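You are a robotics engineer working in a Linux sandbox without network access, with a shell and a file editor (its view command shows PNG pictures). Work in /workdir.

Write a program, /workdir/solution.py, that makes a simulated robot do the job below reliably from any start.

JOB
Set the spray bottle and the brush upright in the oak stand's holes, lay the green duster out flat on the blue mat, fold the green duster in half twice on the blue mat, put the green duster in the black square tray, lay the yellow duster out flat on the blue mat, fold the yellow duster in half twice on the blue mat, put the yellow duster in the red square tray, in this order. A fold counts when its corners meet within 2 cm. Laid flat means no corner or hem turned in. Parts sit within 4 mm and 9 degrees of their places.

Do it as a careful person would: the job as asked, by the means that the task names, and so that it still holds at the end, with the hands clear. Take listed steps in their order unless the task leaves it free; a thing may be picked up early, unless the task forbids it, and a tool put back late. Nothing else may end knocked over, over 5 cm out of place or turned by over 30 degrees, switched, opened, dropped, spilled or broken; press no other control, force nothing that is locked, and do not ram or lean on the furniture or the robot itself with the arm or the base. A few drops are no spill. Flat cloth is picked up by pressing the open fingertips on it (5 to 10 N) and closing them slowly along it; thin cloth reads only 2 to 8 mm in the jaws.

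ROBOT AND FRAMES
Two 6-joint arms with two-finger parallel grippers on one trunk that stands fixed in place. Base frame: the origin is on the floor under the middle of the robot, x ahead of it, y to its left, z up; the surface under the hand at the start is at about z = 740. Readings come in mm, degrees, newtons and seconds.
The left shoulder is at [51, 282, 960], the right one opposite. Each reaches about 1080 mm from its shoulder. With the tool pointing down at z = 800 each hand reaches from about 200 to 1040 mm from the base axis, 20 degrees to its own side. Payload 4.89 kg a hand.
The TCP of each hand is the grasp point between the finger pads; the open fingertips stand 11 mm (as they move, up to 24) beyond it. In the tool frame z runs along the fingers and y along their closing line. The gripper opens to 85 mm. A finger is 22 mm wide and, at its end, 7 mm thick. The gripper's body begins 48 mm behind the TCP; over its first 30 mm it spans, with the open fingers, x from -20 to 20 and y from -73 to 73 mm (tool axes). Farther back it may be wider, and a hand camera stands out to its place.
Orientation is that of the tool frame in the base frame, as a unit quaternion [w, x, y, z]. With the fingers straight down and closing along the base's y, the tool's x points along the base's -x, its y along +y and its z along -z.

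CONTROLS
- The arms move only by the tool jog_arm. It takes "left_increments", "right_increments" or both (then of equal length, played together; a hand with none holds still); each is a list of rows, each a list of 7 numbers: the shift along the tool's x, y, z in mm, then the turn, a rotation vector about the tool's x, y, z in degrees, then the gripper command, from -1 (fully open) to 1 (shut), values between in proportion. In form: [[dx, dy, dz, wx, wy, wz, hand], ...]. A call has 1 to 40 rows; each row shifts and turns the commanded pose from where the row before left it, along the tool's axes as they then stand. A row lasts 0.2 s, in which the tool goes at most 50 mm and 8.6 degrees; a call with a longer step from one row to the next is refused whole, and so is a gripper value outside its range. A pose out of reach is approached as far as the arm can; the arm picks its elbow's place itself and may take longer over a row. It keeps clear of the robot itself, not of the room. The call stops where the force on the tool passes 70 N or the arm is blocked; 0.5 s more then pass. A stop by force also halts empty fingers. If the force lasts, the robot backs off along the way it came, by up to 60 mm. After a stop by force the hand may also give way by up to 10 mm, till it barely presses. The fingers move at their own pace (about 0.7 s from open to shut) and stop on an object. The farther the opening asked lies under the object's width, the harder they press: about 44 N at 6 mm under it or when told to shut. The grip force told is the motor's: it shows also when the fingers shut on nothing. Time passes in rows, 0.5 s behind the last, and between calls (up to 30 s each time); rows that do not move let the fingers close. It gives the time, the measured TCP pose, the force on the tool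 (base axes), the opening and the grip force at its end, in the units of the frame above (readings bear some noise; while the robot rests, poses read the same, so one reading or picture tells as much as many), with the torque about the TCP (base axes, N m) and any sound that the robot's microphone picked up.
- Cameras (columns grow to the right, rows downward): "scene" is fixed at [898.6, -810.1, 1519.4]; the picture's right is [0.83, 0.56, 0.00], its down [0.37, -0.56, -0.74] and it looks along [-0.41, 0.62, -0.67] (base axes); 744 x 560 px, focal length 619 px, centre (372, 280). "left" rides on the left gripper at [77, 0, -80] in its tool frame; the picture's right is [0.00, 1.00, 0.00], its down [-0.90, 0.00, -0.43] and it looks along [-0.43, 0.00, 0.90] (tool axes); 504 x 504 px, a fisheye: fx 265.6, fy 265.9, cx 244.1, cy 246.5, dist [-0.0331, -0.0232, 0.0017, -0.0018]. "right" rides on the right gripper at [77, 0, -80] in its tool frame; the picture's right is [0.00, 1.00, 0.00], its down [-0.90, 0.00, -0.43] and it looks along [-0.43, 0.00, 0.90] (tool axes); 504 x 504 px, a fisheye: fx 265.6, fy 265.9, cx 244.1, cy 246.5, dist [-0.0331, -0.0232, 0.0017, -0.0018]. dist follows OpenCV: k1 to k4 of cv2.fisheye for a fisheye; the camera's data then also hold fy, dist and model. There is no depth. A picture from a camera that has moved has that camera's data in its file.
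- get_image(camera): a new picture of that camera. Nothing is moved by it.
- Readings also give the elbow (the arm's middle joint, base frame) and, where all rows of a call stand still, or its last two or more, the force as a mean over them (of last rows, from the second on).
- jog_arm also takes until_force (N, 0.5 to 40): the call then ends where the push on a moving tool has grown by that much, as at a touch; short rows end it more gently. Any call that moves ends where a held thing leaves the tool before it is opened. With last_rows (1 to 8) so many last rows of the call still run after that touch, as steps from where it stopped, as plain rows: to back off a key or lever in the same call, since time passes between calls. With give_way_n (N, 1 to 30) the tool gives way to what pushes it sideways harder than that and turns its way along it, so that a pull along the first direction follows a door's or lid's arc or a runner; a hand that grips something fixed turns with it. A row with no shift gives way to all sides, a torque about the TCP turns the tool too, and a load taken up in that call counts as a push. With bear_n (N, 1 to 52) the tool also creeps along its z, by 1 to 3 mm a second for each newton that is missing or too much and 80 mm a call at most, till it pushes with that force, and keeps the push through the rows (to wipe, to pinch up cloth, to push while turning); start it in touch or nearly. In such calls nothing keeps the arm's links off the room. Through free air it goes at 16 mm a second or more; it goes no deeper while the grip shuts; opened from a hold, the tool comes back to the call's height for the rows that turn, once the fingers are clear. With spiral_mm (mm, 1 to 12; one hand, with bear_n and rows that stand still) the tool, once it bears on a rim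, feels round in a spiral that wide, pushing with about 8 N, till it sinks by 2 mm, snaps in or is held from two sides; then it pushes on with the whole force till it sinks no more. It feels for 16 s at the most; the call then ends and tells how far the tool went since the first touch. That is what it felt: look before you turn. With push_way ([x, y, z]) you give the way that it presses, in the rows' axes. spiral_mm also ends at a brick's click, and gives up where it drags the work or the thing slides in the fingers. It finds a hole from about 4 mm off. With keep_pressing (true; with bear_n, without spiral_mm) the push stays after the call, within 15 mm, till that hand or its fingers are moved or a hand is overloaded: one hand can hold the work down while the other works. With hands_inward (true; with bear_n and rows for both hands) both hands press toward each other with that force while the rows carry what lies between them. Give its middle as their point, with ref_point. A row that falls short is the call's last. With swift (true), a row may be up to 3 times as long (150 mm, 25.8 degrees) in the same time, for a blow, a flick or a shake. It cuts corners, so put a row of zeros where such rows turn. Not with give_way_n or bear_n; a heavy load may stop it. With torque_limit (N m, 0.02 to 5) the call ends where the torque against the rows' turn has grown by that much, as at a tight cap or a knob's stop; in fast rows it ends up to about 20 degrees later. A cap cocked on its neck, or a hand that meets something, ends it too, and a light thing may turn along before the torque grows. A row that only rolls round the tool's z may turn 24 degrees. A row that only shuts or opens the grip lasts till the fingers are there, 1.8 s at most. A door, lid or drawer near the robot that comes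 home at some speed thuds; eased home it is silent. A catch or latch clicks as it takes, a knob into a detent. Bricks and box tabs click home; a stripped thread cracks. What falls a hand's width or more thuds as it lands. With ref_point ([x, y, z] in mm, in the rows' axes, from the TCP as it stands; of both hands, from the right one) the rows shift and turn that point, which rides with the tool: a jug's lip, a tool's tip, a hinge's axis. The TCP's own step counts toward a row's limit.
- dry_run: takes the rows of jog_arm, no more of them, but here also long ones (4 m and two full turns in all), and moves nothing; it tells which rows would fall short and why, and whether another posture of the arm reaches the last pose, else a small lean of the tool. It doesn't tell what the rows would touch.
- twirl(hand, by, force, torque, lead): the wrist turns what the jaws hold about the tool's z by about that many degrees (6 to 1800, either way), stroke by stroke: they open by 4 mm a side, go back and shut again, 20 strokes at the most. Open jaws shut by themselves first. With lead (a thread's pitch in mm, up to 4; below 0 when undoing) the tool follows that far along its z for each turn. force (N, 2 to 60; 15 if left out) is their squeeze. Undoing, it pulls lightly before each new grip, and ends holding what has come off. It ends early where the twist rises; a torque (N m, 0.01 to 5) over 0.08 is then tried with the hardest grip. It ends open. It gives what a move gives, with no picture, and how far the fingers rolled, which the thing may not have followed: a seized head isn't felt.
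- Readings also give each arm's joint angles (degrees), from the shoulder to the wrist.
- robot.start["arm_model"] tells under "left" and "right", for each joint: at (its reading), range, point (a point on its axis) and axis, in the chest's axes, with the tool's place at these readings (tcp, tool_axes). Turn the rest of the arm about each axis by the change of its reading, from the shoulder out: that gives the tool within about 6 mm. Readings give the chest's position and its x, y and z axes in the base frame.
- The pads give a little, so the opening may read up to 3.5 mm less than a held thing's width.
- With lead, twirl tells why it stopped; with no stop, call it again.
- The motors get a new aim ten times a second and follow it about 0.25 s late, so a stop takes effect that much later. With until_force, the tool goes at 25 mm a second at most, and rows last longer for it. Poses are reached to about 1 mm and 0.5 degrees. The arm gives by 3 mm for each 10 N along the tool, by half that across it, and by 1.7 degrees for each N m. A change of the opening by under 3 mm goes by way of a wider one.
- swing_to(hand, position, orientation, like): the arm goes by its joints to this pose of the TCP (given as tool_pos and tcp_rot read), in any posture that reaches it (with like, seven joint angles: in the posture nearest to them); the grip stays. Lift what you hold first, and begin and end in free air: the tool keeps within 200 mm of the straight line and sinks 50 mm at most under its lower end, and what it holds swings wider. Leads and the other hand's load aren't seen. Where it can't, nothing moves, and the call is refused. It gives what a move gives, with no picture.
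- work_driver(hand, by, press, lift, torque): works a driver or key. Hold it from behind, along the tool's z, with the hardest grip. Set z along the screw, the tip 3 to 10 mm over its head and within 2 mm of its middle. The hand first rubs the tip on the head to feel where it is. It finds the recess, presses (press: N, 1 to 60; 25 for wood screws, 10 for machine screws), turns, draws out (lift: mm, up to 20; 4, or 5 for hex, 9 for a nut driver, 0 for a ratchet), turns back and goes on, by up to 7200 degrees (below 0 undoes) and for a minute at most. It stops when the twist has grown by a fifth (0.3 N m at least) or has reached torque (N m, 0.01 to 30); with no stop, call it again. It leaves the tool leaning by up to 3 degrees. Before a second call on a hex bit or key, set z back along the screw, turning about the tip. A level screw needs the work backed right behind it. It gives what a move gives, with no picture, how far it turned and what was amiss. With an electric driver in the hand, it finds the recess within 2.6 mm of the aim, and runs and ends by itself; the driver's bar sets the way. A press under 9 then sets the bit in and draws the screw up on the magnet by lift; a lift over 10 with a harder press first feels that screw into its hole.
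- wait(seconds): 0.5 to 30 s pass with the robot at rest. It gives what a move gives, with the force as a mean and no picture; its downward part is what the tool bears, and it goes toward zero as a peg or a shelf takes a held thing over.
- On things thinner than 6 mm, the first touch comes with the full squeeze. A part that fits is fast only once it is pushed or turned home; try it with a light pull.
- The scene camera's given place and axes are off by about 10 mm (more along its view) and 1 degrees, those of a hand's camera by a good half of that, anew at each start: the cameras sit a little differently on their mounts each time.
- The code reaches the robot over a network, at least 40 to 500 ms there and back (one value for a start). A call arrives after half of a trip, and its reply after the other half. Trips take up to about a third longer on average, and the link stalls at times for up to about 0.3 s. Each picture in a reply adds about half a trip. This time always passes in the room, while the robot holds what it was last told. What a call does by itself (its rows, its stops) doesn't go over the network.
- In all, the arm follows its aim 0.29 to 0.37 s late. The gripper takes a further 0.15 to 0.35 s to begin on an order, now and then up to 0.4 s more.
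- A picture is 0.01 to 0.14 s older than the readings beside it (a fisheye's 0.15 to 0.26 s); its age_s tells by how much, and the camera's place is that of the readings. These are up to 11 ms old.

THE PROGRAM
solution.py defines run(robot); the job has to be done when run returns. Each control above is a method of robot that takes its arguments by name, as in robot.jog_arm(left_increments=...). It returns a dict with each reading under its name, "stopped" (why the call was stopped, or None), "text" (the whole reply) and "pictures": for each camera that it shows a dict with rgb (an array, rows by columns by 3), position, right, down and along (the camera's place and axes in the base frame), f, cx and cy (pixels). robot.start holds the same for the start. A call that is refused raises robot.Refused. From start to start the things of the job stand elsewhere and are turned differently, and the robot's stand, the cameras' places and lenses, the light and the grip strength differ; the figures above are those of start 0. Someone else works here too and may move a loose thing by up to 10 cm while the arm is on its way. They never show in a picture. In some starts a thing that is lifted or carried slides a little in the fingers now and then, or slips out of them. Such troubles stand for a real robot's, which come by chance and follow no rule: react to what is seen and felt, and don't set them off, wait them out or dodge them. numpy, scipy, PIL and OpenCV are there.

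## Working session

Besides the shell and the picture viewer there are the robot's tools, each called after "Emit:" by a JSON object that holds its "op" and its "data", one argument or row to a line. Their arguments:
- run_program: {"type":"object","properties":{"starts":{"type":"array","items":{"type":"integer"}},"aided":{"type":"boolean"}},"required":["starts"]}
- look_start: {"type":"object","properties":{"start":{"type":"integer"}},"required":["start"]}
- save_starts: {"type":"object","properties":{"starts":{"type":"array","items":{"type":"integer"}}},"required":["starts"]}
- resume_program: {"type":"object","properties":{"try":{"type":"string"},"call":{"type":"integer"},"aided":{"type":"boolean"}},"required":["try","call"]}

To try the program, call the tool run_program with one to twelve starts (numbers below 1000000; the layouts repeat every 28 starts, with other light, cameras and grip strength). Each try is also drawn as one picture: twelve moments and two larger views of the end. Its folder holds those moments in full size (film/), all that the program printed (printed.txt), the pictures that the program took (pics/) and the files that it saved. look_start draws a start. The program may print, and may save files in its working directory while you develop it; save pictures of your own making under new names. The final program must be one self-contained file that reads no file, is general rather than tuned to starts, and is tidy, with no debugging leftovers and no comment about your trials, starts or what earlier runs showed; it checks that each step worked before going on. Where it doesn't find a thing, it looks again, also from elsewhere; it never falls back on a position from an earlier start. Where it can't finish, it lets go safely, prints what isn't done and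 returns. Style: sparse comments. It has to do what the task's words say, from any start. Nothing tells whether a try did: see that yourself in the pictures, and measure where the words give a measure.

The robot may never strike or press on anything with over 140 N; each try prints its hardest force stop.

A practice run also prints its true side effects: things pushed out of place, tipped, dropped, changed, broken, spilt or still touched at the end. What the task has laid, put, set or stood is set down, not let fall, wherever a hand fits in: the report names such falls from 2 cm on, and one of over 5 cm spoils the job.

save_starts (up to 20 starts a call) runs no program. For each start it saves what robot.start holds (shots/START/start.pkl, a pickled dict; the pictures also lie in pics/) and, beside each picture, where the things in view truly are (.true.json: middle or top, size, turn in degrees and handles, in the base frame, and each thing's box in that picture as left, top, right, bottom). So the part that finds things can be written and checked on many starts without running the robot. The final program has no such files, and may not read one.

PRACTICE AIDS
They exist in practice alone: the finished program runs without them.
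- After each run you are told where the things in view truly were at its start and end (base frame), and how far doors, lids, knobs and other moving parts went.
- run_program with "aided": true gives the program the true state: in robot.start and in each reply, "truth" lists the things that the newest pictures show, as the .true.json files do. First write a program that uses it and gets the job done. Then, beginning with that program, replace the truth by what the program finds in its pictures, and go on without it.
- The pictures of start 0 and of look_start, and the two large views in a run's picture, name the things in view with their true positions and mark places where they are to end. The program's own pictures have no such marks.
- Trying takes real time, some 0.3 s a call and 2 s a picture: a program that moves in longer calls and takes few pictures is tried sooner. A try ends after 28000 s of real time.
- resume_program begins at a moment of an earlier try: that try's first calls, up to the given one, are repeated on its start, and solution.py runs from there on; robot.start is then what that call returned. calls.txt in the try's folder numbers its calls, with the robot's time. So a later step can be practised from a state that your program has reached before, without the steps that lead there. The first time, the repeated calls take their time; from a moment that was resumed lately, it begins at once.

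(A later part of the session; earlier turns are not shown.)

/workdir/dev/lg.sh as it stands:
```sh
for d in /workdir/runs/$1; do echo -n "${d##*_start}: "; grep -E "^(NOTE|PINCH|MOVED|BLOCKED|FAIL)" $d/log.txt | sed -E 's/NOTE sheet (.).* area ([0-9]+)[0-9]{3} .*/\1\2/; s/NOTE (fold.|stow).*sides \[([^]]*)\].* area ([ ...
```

Emit:
{"op": "run_program", "data": {
  "starts": [23,13,3,6,7,10],
  "aided": true
}}

```text
start 23: the program ran to its end; ended at 387 s after 165 calls; force stops 0; side effects: none; picture: runs/021_start23/film.png
truly, at the start (base frame, mm): oak stand middle [743.0, -518.0, 756.0], turned 179.0 degrees; spray bottle middle [854.0, -437.0, 790.0], turned -143.0 degrees; dusting brush middle [701.0, -449.0, 780.0], turned -20.0 degrees; green duster middle [734.0, 358.0, 751.0]; blue mat top [835.0, -5.0, 742.0], turned -90.0 degrees; duster tray black top [723.0, -304.0, 744.0], turned -84.0 degrees; yellow duster middle [1023.0, 313.0, 753.0]; duster tray red top [965.0, -291.0, 744.0], turned -83.0 degrees; square tray middle [723.0, -304.0, 750.0], turned -84.0 degrees; square tray middle [965.0, -291.0, 750.0], turned -83.0 degrees
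truly, at the end (base frame, mm): oak stand middle [743.0, -518.0, 756.0], turned 179.0 degrees; spray bottle middle [854.0, -437.0, 790.0], turned -143.0 degrees; dusting brush middle [701.0, -449.0, 780.0], turned -20.0 degrees; green duster middle [723.0, -303.0, 758.0]; blue mat top [835.0, -5.0, 742.0], turned -90.0 degrees; duster tray black top [723.0, -304.0, 744.0], turned -84.0 degrees; yellow duster middle [969.0, -296.0, 761.0]; duster tray red top [965.0, -291.0, 744.0], turned -83.0 degrees

start 13: the program ran to its end; ended at 560 s after 227 calls; force stops 0; side effects: none; picture: runs/021_start13/film.png
truly, at the start (base frame, mm): oak stand middle [979.0, -520.0, 756.0], turned 66.0 degrees; spray bottle middle [811.0, -515.0, 790.0], turned 94.0 degrees; dusting brush middle [734.0, -461.0, 780.0], turned -69.0 degrees; green duster middle [716.0, 314.0, 751.0]; blue mat top [835.0, -5.0, 742.0], turned -90.0 degrees; duster tray black top [726.0, -300.0, 744.0], turned -95.0 degrees; yellow duster middle [982.0, 350.0, 753.0]; duster tray red top [955.0, -321.0, 744.0], turned -77.0 degrees; square tray middle [726.0, -300.0, 750.0], turned -95.0 degrees
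truly, at the end (base frame, mm): oak stand middle [979.0, -520.0, 756.0], turned 66.0 degrees; spray bottle middle [811.0, -515.0, 790.0], turned 94.0 degrees; dusting brush middle [734.0, -461.0, 780.0], turned -69.0 degrees; green duster middle [729.0, -301.0, 757.0]; blue mat top [835.0, -5.0, 742.0], turned -90.0 degrees; duster tray black top [726.0, -300.0, 744.0], turned -95.0 degrees; yellow duster middle [958.0, -323.0, 760.0]; duster tray red top [955.0, -321.0, 744.0], turned -77.0 degrees

start 3: the program ran to its end; ended at 340 s after 149 calls; force stops 0; side effects: none; picture: runs/021_start3/film.png
truly, at the start (base frame, mm): oak stand middle [765.0, -453.0, 756.0], turned 174.0 degrees; spray bottle middle [628.0, -413.0, 790.0], turned 136.0 degrees; dusting brush middle [762.0, -379.0, 780.0], turned -47.0 degrees; green duster middle [672.0, 395.0, 751.0]; blue mat top [785.0, 45.0, 742.0], turned -90.0 degrees; duster tray black top [679.0, -232.0, 744.0], turned -89.0 degrees; yellow duster middle [955.0, 356.0, 753.0]; duster tray red top [915.0, -266.0, 744.0], turned -104.0 degrees; square tray middle [679.0, -232.0, 750.0], turned -89.0 degrees; square tray middle [915.0, -266.0, 750.0], turned -104.0 degrees
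truly, at the end (base frame, mm): oak stand middle [765.0, -453.0, 756.0], turned 174.0 degrees; spray bottle middle [628.0, -413.0, 790.0], turned 136.0 degrees; dusting brush middle [762.0, -379.0, 780.0], turned -47.0 degrees; green duster middle [682.0, -233.0, 758.0]; blue mat top [785.0, 45.0, 742.0], turned -90.0 degrees; duster tray black top [679.0, -232.0, 744.0], turned -89.0 degrees; yellow duster middle [915.0, -268.0, 760.0]; duster tray red top [915.0, -266.0, 744.0], turned -104.0 degrees

start 6: the program ran to its end; ended at 355 s after 165 calls; force stops 0; side effects: none; picture: runs/021_start6/film.png
truly, at the start (base frame, mm): oak stand middle [776.0, -469.0, 756.0], turned 163.0 degrees; spray bottle middle [504.0, -462.0, 790.0], turned 164.0 degrees; dusting brush middle [564.0, -474.0, 780.0], turned -70.0 degrees; green duster middle [582.0, 394.0, 751.0]; blue mat top [685.0, 45.0, 742.0], turned -90.0 degrees; duster tray black top [573.0, -279.0, 744.0], turned -89.0 degrees; yellow duster middle [832.0, 382.0, 753.0]; duster tray red top [779.0, -281.0, 744.0], turned -81.0 degrees; square tray middle [573.0, -279.0, 750.0], turned -89.0 degrees; square tray middle [779.0, -281.0, 750.0], turned -81.0 degrees
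truly, at the end (base frame, mm): oak stand middle [776.0, -469.0, 756.0], turned 163.0 degrees; spray bottle middle [504.0, -462.0, 790.0], turned 164.0 degrees; dusting brush middle [564.0, -474.0, 780.0], turned -70.0 degrees; green duster middle [572.0, -277.0, 758.0]; blue mat top [685.0, 45.0, 742.0], turned -90.0 degrees; duster tray black top [573.0, -279.0, 744.0], turned -89.0 degrees; yellow duster middle [784.0, -281.0, 758.0]; duster tray red top [779.0, -281.0, 744.0], turned -81.0 degrees; square tray middle [573.0, -279.0, 750.0], turned -89.0 degrees

start 7: the program ran to its end; ended at 345 s after 149 calls; force stops 0; side effects: none; picture: runs/021_start7/film.png
truly, at the start (base frame, mm): oak stand middle [687.0, -396.0, 756.0], turned 169.0 degrees; spray bottle middle [885.0, -476.0, 790.0], turned 158.0 degrees; dusting brush middle [790.0, -460.0, 780.0], turned -69.0 degrees; green duster middle [675.0, 397.0, 751.0]; blue mat top [785.0, 45.0, 742.0], turned -90.0 degrees; duster tray black top [692.0, -232.0, 744.0], turned -88.0 degrees; yellow duster middle [906.0, 411.0, 753.0]; duster tray red top [913.0, -264.0, 744.0], turned -79.0 degrees; square tray middle [692.0, -232.0, 750.0], turned -88.0 degrees; square tray middle [913.0, -264.0, 750.0], turned -79.0 degrees
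truly, at the end (base frame, mm): oak stand middle [687.0, -396.0, 756.0], turned 169.0 degrees; spray bottle middle [885.0, -476.0, 790.0], turned 158.0 degrees; dusting brush middle [790.0, -460.0, 780.0], turned -69.0 degrees; green duster middle [695.0, -231.0, 758.0]; blue mat top [785.0, 45.0, 742.0], turned -90.0 degrees; duster tray black top [692.0, -232.0, 744.0], turned -88.0 degrees; yellow duster middle [916.0, -261.0, 759.0]; duster tray red top [913.0, -264.0, 744.0], turned -79.0 degrees

start 10: the program ran to its end; ended at 325 s after 149 calls; force stops 0; side effects: none; picture: runs/021_start10/film.png
truly, at the start (base frame, mm): oak stand middle [687.0, -433.0, 756.0], turned -69.0 degrees; spray bottle middle [936.0, -482.0, 790.0], turned -53.0 degrees; dusting brush middle [867.0, -495.0, 780.0], turned 107.0 degrees; green duster middle [659.0, 361.0, 751.0]; blue mat top [785.0, 45.0, 742.0], turned -90.0 degrees; duster tray black top [654.0, -237.0, 744.0], turned -93.0 degrees; yellow duster middle [937.0, 402.0, 753.0]; duster tray red top [863.0, -284.0, 744.0], turned -78.0 degrees; square tray middle [654.0, -237.0, 750.0], turned -93.0 degrees; square tray middle [863.0, -284.0, 750.0], turned -78.0 degrees
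truly, at the end (base frame, mm): oak stand middle [687.0, -433.0, 756.0], turned -69.0 degrees; spray bottle middle [936.0, -482.0, 790.0], turned -53.0 degrees; dusting brush middle [867.0, -495.0, 780.0], turned 107.0 degrees; green duster middle [658.0, -236.0, 758.0]; blue mat top [785.0, 45.0, 742.0], turned -90.0 degrees; duster tray black top [654.0, -237.0, 744.0], turned -93.0 degrees; yellow duster middle [864.0, -284.0, 759.0]; duster tray red top [863.0, -284.0, 744.0], turned -78.0 degrees
```

```bash
cd /workdir/dev; ls; sh lg.sh '021*' | cut -c1-220 | head -150
```

```text
cal.pkl
cam.py
colstat.py
dbg.py
e1.py
e2.py
e3.py
e4.py
e5.py
e6.py
e7.py
f2v.py
lg.sh
m_cloth.py
m_f1.py
m_f2.py
m_items.py
m_loop.py
m_sp.py
mk.sh
mont.py
old_p5.py
p1_base.py
p2_vision.py
p3_motion.py
p4_items.py
p5_cloth.py
par.py
seq.py
sheets.py
shots.py
t_cal.py
t_find.py
t_ortho.py
top.py
xlib.py
10: g48 p[4,6] g66 p[6,6] f1[121 266 124 260]328 p[8] f2[126 138 130 133]173 p[14] stow[130 136 126 130]174 y45 p[7] y62 p[3,7] y64 p[6,2] f1[126 269 129 257]328 p[5] f2[130 132 127 133]173 p[15] stow[128 129 122 132]166
13: g49 p[5,4] g66 p[3,3] f1[122 265 125 261]331 p[6] f2[125 139 130 132]175 p[11] stow[130 137 132 136]179 y46 p[5] y60 p[2] y37 p[5] y33 p[3] y46 p[7] y46 p[6] y34 p[4] y47 p[5,6] y66 p[4,4] f1[123 264 130 259]339 p[6]
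23: g49 p[6,7] g65 p[3,5] f1[126 265 128 259]329 p[10] f2[128 137 129 132]174 p[14] stow[123 139 125 145]181 y45 p[6] y61 p[3,7] y64 p[5,4] y65 p[5,5] f1[122 269 139 253]344 p[6] f2[138 130 135 118]173 p[13] stow[148 124
3: g49 p[4,4] g66 p[3,4] f1[121 266 129 257]330 p[7] f2[125 139 130 133]174 p[13] stow[129 135 128 134]174 y45 p[8] y62 p[4,5] y65 p[5,3] f1[123 268 127 257]330 p[6] f2[125 139 131 131]175 p[11] stow[127 130 111 135]173 
6: g49 p[4,5] g65 p[4,3] f1[125 266 131 259]332 p[6] f2[124 139 129 134]174 p[9] stow[125 134 123 131]174 y45 MOVED y45 p[6,6] y65 p[6,6] y65 p[5,4] f1[122 268 137 253]347 p[6] f2[133 130 134 121]176 p[13] stow[133 128 1
7: g49 p[5,4] g65 p[3,4] f1[120 266 130 258]332 p[7] f2[126 139 132 134]173 p[13] stow[126 134 131 134]176 y45 p[3] y61 p[5,2] y64 p[5,3] f1[126 269 127 254]325 p[6] f2[124 139 128 131]174 p[12] stow[128 136 125 128]171 
```

```bash
cd /workdir/dev; cat p1_base.py par.py p5_cloth.py
```

```text
"""Seats the spray bottle and the brush, then lays out, folds and stows both dusters."""
import cv2
import numpy as np
from scipy.optimize import least_squares
from scipy.spatial.transform import Rotation

TABLE, MAT, HOLE_FLOOR, TRAY_RIM, STAND_TOP = 740.0, 742.0, 748.0, 760.0, 772.0
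ITEMS = {  # sizes are radii; "hole" is the hole's place along the stand
    "spray bottle": dict(colour="teal", height=100.0, top=99.0, crown=9.0, body=16.0, grip=66.0, hole=24.0, bore=17.3),
    "brush": dict(colour="brown", height=81.0, top=78.0, crown=14.0, body=14.5, grip=57.0, hole=-28.0, bore=13.3),
}
HANDS = ("left", "right")
SIDE = {"left": 1, "right": -1}
LENS = np.array([77.0, 0.0, -80.0])
PARK = {"left": np.array([430.0, 400.0, 1000.0]), "right": np.array([400.0, -520.0, 1000.0])}
STRETCH = 798.0
WALL = 600.0  # the side wall, from the mat's middle
UP = np.array([0.0, 0.0, 1.0])


class Unfinished(Exception):
    pass


# ---------------------------------------------------------------- geometry

def unit(v):
    v = np.asarray(v, float)
    return v / (np.linalg.norm(v) + 1e-12)


def dist(a, b):
    return float(np.linalg.norm(np.subtract(a, b)))


def heading(v):
    return float(np.degrees(np.arctan2(v[1], v[0])))


def toward(a):
    return np.array([np.cos(np.radians(a)), np.sin(np.radians(a))])


def perp(v):
    return np.array([-v[1], v[0]])


def wrap(a, period=360):
    return (a + period / 2) % period - period / 2


def at(xy, z):
    return np.array([xy[0], xy[1], z], float)


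def turn(v):
    return Rotation.from_rotvec(np.asarray(v, float), degrees=True).as_matrix()


def rotvec(R):
    return Rotation.from_matrix(R).as_rotvec(degrees=True)


def down(yaw=0.0):
    return turn([0, 0, yaw]) @ np.diag([-1.0, 1.0, -1.0])


def lean(R, way, angle):
    """Tilts the fingers toward a level direction."""
    return turn(np.array([way[1], -way[0], 0.0]) * angle) @ R


def tip(width):
    """How far the fingertips stand beyond the TCP."""
    return float(np.interp(width, [0, 20, 35, 50, 70, 85], [24, 23.7, 22.5, 20.3, 16, 11]))


def gripper_parts(width, margin=0):
    """Points over the pads, links, body, camera and rear box, in the tool's frame."""
    def block(x, y, z):
        axes = [np.linspace(min(a) - margin, max(a) + margin, 4) for a in (x, y, z)]
        return np.stack(np.meshgrid(*axes), -1).reshape(-1, 3)

    w, end = width / 2, tip(width)
    parts = [block((-11, 11), (s * w, s * (w + 12)), (end - 38, end)) for s in (1, -1)]
    parts += [block((-18, 18), (s * w, s * (w + 28)), (-48, end - 38)) for s in (1, -1)]
    return parts + [block((-20, 20), (-73, 73), (-78, -48)), block((55, 100), (-22, 22), (-110, -70)),
                    block((-75, 40), (-40, 40), (-130, -85))]


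def posture(hand, p, R):
    """The arm's stretch (817 is straight) and the place of its first wrist joint."""
    s = SIDE[hand]
    base = np.array([60.0, 420.0 * s, 960.0])
    centre = p - 242 * R[:, 2]
    d = centre - base
    a = np.arctan2(d[1], d[0]) + s * np.arcsin(min(1.0, 133.5 / np.hypot(d[0], d[1])))
    ahead, across = np.array([np.cos(a), np.sin(a), 0]), np.array([-np.sin(a), np.cos(a), 0])
    wrist = centre - 100 * unit(np.cross(R[:, 2], across)) + s * 127 * across
    return float(np.hypot((wrist - base) @ ahead, wrist[2] - base[2])), wrist



P = dict(w=36, d=26, w1=30, d1=22, in1=30, short1=16, bias=7, arc1=105, tilt1=30, out1='N', gap=30,
         in2=55, w2=36, d2=25, t2=10, f2=9, least2=5.5, shut2=0, short2=0, pull2=0, z2=770, arc2=100, tilt2=25, out2='N',
         w3=60, d3=45, t3=0, f3=7, back3=8, gap3=35)

# ------------------------------------------------------------------ dusters

def jaws(hand, along):
    """Fingers down and closing along that line, the camera on the hand's outer or near side."""
    liked = -45 * SIDE[hand]
    return down(liked + wrap(heading(along) - 90 - liked, 180))


def by_tips(t, R, width=0.0):
    """The TCP's place when the fingertips' lowest edge is at t."""
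    return t - R[:, 2] * tip(width) + UP * 11 * abs(R[2, 0])


def reaching(hand, t, R, width=None, rows=1):
    """A waypoint for the fingertips, leaning outward where the arm is too short."""
    for a in range(0, 46, 2):
        Q = lean(R, unit(t[:2] - [60, 420 * SIDE[hand]]), a)
        if posture(hand, by_tips(t, Q), Q)[0] < STRETCH:
            break
    return way(by_tips(t, Q), Q, width, rows)


class Duster:
    """Lays out, folds and stows one duster."""

    def __init__(self, arms, bench, colour, tray):
        self.arms, self.bench, self.colour, self.tray = arms, bench, colour, tray
        self.place = bench.mat + [0, 330]
        self.taken = {}
        self.lead = None
        self.doubted = np.zeros(2)

    def leaning(self, hand, R, tips):
        """The least lean about the closing line that gets the fingertips to those places, and what is still amiss."""
        def strain(p, Q):
            stretch, wrist = posture(hand, p, Q)
            wall = self.bench.mat[1] + WALL
            return max(stretch - STRETCH - 6, wrist[1] + 90 - wall, (p + Q @ LENS)[1] + 55 - wall, 0.0)

        options = [lean(R, unit(R[:2, 0]), a) for a in sorted(range(-35, 36, 5), key=abs)]
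        strains = [max(strain(by_tips(t, Q), Q) for t in tips) for Q in options]
        return options[int(np.argmin(strains))], min(strains)

    def tips(self, hand):
        p, R = self.arms.pose(hand)
        return p - by_tips(np.zeros(3), R)

    def see(self, z=745.0, height=265.0, hand=None):
        arms, mat = self.arms, self.bench.mat
        tries = [(None, 0), (None, 0), (None, 70), (None, 140), (mat + [0, 250], 170), (None, 70), (mat - [0, 300], 170), (None, 70)]
        for where, extra in tries:
            x, y = self.place if where is None else where
            y = min(y, mat[1] + WALL - 230)
            eye = hand or ("left" if y > mat[1] - 180 else "right")
            for pitch in range(0, 41, 4):
                lens = at([x - (height + extra) * np.tan(np.radians(pitch + 7)), y], z + height + extra)
                R = lean(down(), toward(0), pitch)
                if posture(eye, lens - R @ LENS, R)[0] < STRETCH:
                    break
            arms.park(*set(HANDS) - {eye})
            arms.rise([eye], 860)
            sheet = find_sheet(arms.look_from(eye, lens, 0, pitch, 85), self.colour, [x, y], 420, z)
            if sheet:
                centred, self.place = dist(sheet.middle, self.place) < 70, sheet.middle
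                if sheet.whole and (centred or extra) and where is None:
                    return sheet
        raise Unfinished(f"the {self.colour} duster was not found")

    def scoop(self, sheet, edges, width=P['w'], depth=P['d'], z=746.0, tilt=0.0, force=7, least=2.2, shut=0.0):
        """Pinches up hems, each given by a point and the way into the cloth. The inner finger stays put."""
        arms, high, low = self.arms, {}, {}
        arms.park(*set(HANDS) - set(edges))
        for h, (p, d) in edges.items():
            c = p + d * (depth - width / 2)
            R, _ = self.leaning(h, lean(jaws(h, d), d, tilt), [at(c, z + 45), at(c, z), at(p + d * depth, z)])
            over = by_tips(at(c, z + 60), R, width)
            high[h] = [way(at((over + arms.aim[h][0]) / 2, max(arms.aim[h][0][2] - 30, over[2] + 30)), R, width),
                       way(over), way(rows=2)]
            low[h] = [way(by_tips(at(c, z + 12), R, width), rows=4)]
        arms.move(high)
        if dist(sheet.middle, self.doubted) > 6 and sheet.has_left(arms.look(h), self.colour, p - d * 15, z):
            log('MOVED')
            self.doubted = sheet.middle
            return False
        arms.move(low)
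        arms.move({h: [way(rows=8)] for h in edges}, bear_n=force)
        arms.move({h: [way(arms.aim[h][0] + at(d * (width / 2 - 2), 0), width=shut, rows=6), way(rows=3)]
                   for h, (_, d) in edges.items()}, bear_n=force)
        shot(arms, edges, 'closed')
        self.taken = {h: (self.tips(h), arms.aim[h][1], -d) for h, (_, d) in edges.items()}
        log('PINCH', [arms.width(h) for h in edges])
        if min(arms.width(h) for h in edges) < least:
            self.release({h: -d for h, (_, d) in edges.items()})
            return False
        return True

    def release(self, ways, gap=14.0, lift=70.0):
        """Opens by one finger only, the one that lies in the given direction, then lifts clear."""
        plans = {}
        for h, d in ways.items():
            t, R, width = self.tips(h) + at(d * gap / 2, 0), self.arms.aim[h][1], self.arms.width(h) + gap
            plans[h] = [reaching(h, t + at(d * on, up), R, width, rows) for on, up, rows in ((0, 0, 4), (6, 25, 3), (6, lift, 3))]
        self.arms.move(plans)
        self.taken = {}

    def recover(self):
        """After a stopped move, whichever hand still has the duster lays it down."""
        arms = self.arms
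        holding = [h for h in HANDS if arms.aim[h][2] + 1 < arms.width(h) < 30 and arms.aim[h][2] < 9][:1]
        for h in set(HANDS) - set(holding):
            arms.go(h, width=max(arms.width(h), 30), rows=3)
            arms.park(h)
        for h in holding:
            if h in self.taken:
                (t, R, outward), now = self.taken[h], self.tips(h)
                top = at((t + now) / 2, max(now[2], t[2] + min(dist(t, now) / 2, 100)))
                arms.move({h: [reaching(h, top, R), reaching(h, t + UP * 8, R)]}, step=20)
                self.release({h: outward})
            else:
                self.trail(h)

    # laying out

    def near_corners(self, sheet):
        right, left = sheet.near
        along = unit(left - right)
        return {"left": sheet.hem(left - along * 22, -perp(along)), "right": sheet.hem(right + along * 22, -perp(along))}

    def out_of_reach(self, edges):
        return max(self.leaning(h, jaws(h, d), [at(p, 790), at(p + d * 26, 746)])[1] for h, (p, d) in edges.items()) > 0

    def draw_near(self, sheet):
        """The left hand draws the duster by its near hem to where both hands reach it."""
        mat, (right, left) = self.bench.mat, sheet.near
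        hem, inward = (right + left) / 2, -perp(unit(left - right))
        if not self.scoop(sheet, {"left": sheet.hem(hem, inward)}):
            return
        start, R, _ = self.taken.pop("left")
        goal = np.array([mat[0] - 165, hem[1] - min(0.3 * (hem[0] - mat[0] + 190), max(hem[1] - mat[1] - 290, 0))])
        marks = [start + at(-inward * 20, 15), at(goal + [25, 0], 765), at(goal, 753)]
        self.place = goal + [110, 0]
        self.arms.move({"left": [way(by_tips(t, Q), Q) for t, Q in zip(marks, (R, down(-90), down(-90)))]}, step=20)
        self.release({"left": toward(180)})

    def spread(self, sheet, edges):
        """Lifts the duster by two corners till it hangs, and lays it away from the robot onto the mat."""
        arms, mat = self.arms, self.bench.mat
        if not self.scoop(sheet, edges):
            return
        t, R = ({h: self.taken[h][i] for h in HANDS} for i in (0, 1))
        half, edge = dist(t["left"], t["right"]) / 2 - 1, mat[0] - self.bench.half[0]
        hem = np.array([np.clip(600, edge + 14, edge + 45), mat[1] - np.clip(mat[1] / 4, -18, 18)])
        sway = unit(hem - (t["left"] + t["right"])[:2] / 2)[1]

        def over_mat(h, dx, z):
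            return reaching(h, at(hem + [dx, SIDE[h] * half], z), down(-90 * SIDE[h]))

        arms.move({h: [way(by_tips(t[h] + [2, -SIDE[h], 40], R[h]), rows=4)] for h in HANDS})
        self.taken, self.place = {}, hem + [125, 0]
        arms.move({h: [way(by_tips(t[h] + [30, sway * dy - SIDE[h], dz], R[h])) for dy, dz in ((60, 150), (140, 250))]
                   + [over_mat(h, -75, 990), way(rows=4)] for h in HANDS}, step=25)
        arms.move({h: [over_mat(h, dx, z) for dx, z in ((-55, 964), (10, 941), (125, 848), (193, 780), (224, 754))]
                   + [way(rows=2)] for h in HANDS}, step=15)
        self.release({h: toward(0) for h in HANDS})

    def trail(self, hand):
        """Lets the duster hang from one hand and trails it across the mat, so that a corner comes last."""
        arms, d = self.arms, unit([1, SIDE[hand]])
        start = self.bench.mat + [25 - self.bench.half[0], -125 * SIDE[hand]]
        R, t = jaws(hand, d), self.tips(hand)
        self.taken, self.place, self.lead = {}, start + d * 180, start + d * 340
        arms.move({hand: [reaching(hand, at(t, max(t[2], 900)), arms.aim[hand][1]), reaching(hand, at((t[:2] + start) / 2, 1060), R),
                          reaching(hand, at(start - d * 60, 1110), R), way(rows=5)]}, step=30)
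        marks = ((-40, 1070), (40, 1020), (200, 870), (300, 780), (335, 756))
        arms.move({hand: [reaching(hand, at(start + d * s, z), R) for s, z in marks] + [way(rows=2)]}, step=20)
        self.release({hand: d})

    def shake_out(self, sheet):
        p, d = sheet.point(sheet.rim.mean(0) if self.lead is None else self.lead)
        hand = min(HANDS, key=lambda h: posture(h, at(p, 770), down())[0])
        self.lead = None
        if self.scoop(sheet, {hand: (p, d)}, 44, 34, 750, force=8):
            self.trail(hand)
        else:
            self.lead = p

    def is_flat(self, sheet):
        return sheet.sides.min() > 246 and sheet.dent < 12.5 and sheet.blunt < 25 and sheet.area > 63500

    def is_placed(self, sheet):
        offsets = sheet.corners - self.bench.mat
        return (box_distance(offsets, *self.bench.half).max() < -3 and abs(sheet.yaw) < 10
                and sheet.corners[:, 0].max() < max(925, self.bench.mat[0] + 80))

    def lay_flat(self):
        spreads = 0
        for _ in range(30):
            sheet = self.see()
            note("sheet", self.colour, sheet)
            if self.is_flat(sheet) and self.is_placed(sheet):
                return sheet
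            edges = self.near_corners(sheet)
            try:
                if not (232 < dist(*sheet.near) < 275 and sheet.area > 41000) or spreads > 2 + 3 * self.is_flat(sheet):
                    spreads = 0
                    self.shake_out(sheet)
                    continue
                spreads, self.lead = spreads + 1, None
                if self.out_of_reach(edges):
                    self.draw_near(sheet)
                else:
                    self.spread(sheet, edges)
            except Blocked as e:
                log('BLOCKED', e)
                self.recover()
        raise Unfinished(f"the {self.colour} duster does not lie flat")

    # folding

    def carry_over(self, ends, onward, height, tilt, out):
        """Carries the pinched hems over in an arc, the fingers turning toward the crease, and slips the fingers out."""
        arms, plans = self.arms, {}

        def reached(h, t, R0, share):
            for a in np.arange(tilt, -1, -2.0):
                R = R0 @ turn(rotvec(R0.T @ lean(jaws(h, onward), -onward, a)) * share)
                if posture(h, by_tips(t, R), R)[0] < STRETCH + 4:
                    break
            return by_tips(t, R), R

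        for h, end in ends.items():
            start, R0, _ = self.taken[h]
            plans[h] = [way(*reached(h, start + (end - start) * (1 - np.cos(a)) / 2 + UP * height * np.sin(a), R0, min(1, a / 2)))
                        for a in np.linspace(0, np.pi, 17)[1:]] + [way(rows=2)]
        arms.move(plans)
        shot(arms, ends, 'over')
        for h, end in ends.items():
            R, gap = arms.aim[h][1], P['gap']
            slope = R[2, 1] * np.sign(R[:2, 1] @ -onward)
            if out == 'N':
                t = end + at(onward * gap / 2, gap * slope / 2 + 3)
                marks = ((0, 0, 5), (15, 25, 3), (15, 70, 2))
            else:
                gap = 22
                t = end + R[:, 1] * np.sign(R[:2, 1] @ -onward) * 11
                marks = ((0, 0, 4), (45, 14, 4), (45, 80, 2))
            plans[h] = [way(*reached(h, t + at(onward * on, up), R, 1), arms.width(h) + gap, rows) for on, up, rows in marks]
        arms.move(plans)
        self.taken = {}

    def fold_first(self, sheet):
        c = sheet.corners
        far, near = unit(c[2] - c[1]), unit(c[3] - c[0])
        edges = {"left": sheet.hem(c[2] - far * P['in1'], perp(far)), "right": sheet.hem(c[1] + far * P['in1'], perp(far))}
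        if not self.scoop(sheet, edges, P['w1'], P['d1']):
            return
        half = dist(self.tips("left"), self.tips("right")) / 2
        middle = (c[0] + c[3]) / 2 - near * P['bias']
        short = {h: P['short1'] + (self.tips(h)[:2] - c[1]) @ perp(far) for h in HANDS}
        self.carry_over({h: at(middle + near * SIDE[h] * half - perp(near) * short[h], 762) for h in HANDS},
                        perp(near), P['arc1'], P['tilt1'], P['out1'])
        self.place = (c[0] + c[3]) / 2 - perp(near) * 62

    def fold_second(self, sheet):
        c = sheet.corners
        along = unit(c[1] - c[2])
        edges = {"left": sheet.hem(c[3] + perp(along) * P['in2'], along)}
        if not self.scoop(sheet, edges, P['w2'], P['d2'], 750, P['t2'], P['f2'], P['least2'], P['shut2']):
            return
        t = self.tips("left")[:2]
        end = t + along * (2 * (sheet.centre - t) @ along - P['short2']) - perp(along) * P['pull2']
        self.carry_over({"left": at(end, P['z2'])}, along, P['arc2'], P['tilt2'], P['out2'])
        self.place = sheet.centre + along * 62

    # stowing

    def find_tray(self):
        for view in self.bench.survey():
            tray = find_tray(view, self.tray, self.bench.mat + [0, -350], 400)
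            if tray:
                tray = find_tray(self.arms.look_from("right", at(tray[0] - [25, 0], 1000)), self.tray, tray[0], 220)
            if tray:
                return tray
        raise Unfinished(f"the {self.tray} tray was not found")

    def stow(self, sheet, tray):
        arms, c = self.arms, sheet.corners
        spine, end = (c[2] + c[3]) / 2, (c[0] + c[1]) / 2
        along, length = unit(end - spine), dist(end, spine)
        if not self.scoop(sheet, {"right": (spine, along)}, P['w3'], P['d3'], 758, P['t3'], P['f3'], 8):
            return tray
        t, R, _ = self.taken["right"]
        plan = [way(by_tips(t + at(along * d, z), R)) for d, z in ((10, 40), (50, 130))]
        for _ in range(3):
            out = toward(tray[1] - 90)
            goal = tray[0] - out * (length / 2 - P['d3'] + P['back3'])
            marks = [at(goal + out * d, z) for d, z in ((95, 876), (90, 836), (50, 801), (0, 761))]
            R, _ = self.leaning("right", down(tray[1]), marks)
            arms.move({"right": plan + [way(by_tips(marks[0], R), R), way(rows=2)]}, step=15)
            seen, plan = find_tray(arms.look("right"), self.tray, tray[0], 260, self.colour), []
            log('TRAY', tray, seen)
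            if not seen or dist(seen[0], tray[0]) < 10:
                break
            tray = seen
        self.taken, self.place = {}, tray[0]
        arms.move({"right": [way(by_tips(m, R), R) for m in marks[1:]] + [way(rows=2)]}, step=15)
        shot(arms, ["right"], 'laid')
        self.release({"right": -out}, P['gap3'], 100)
        return tray
```

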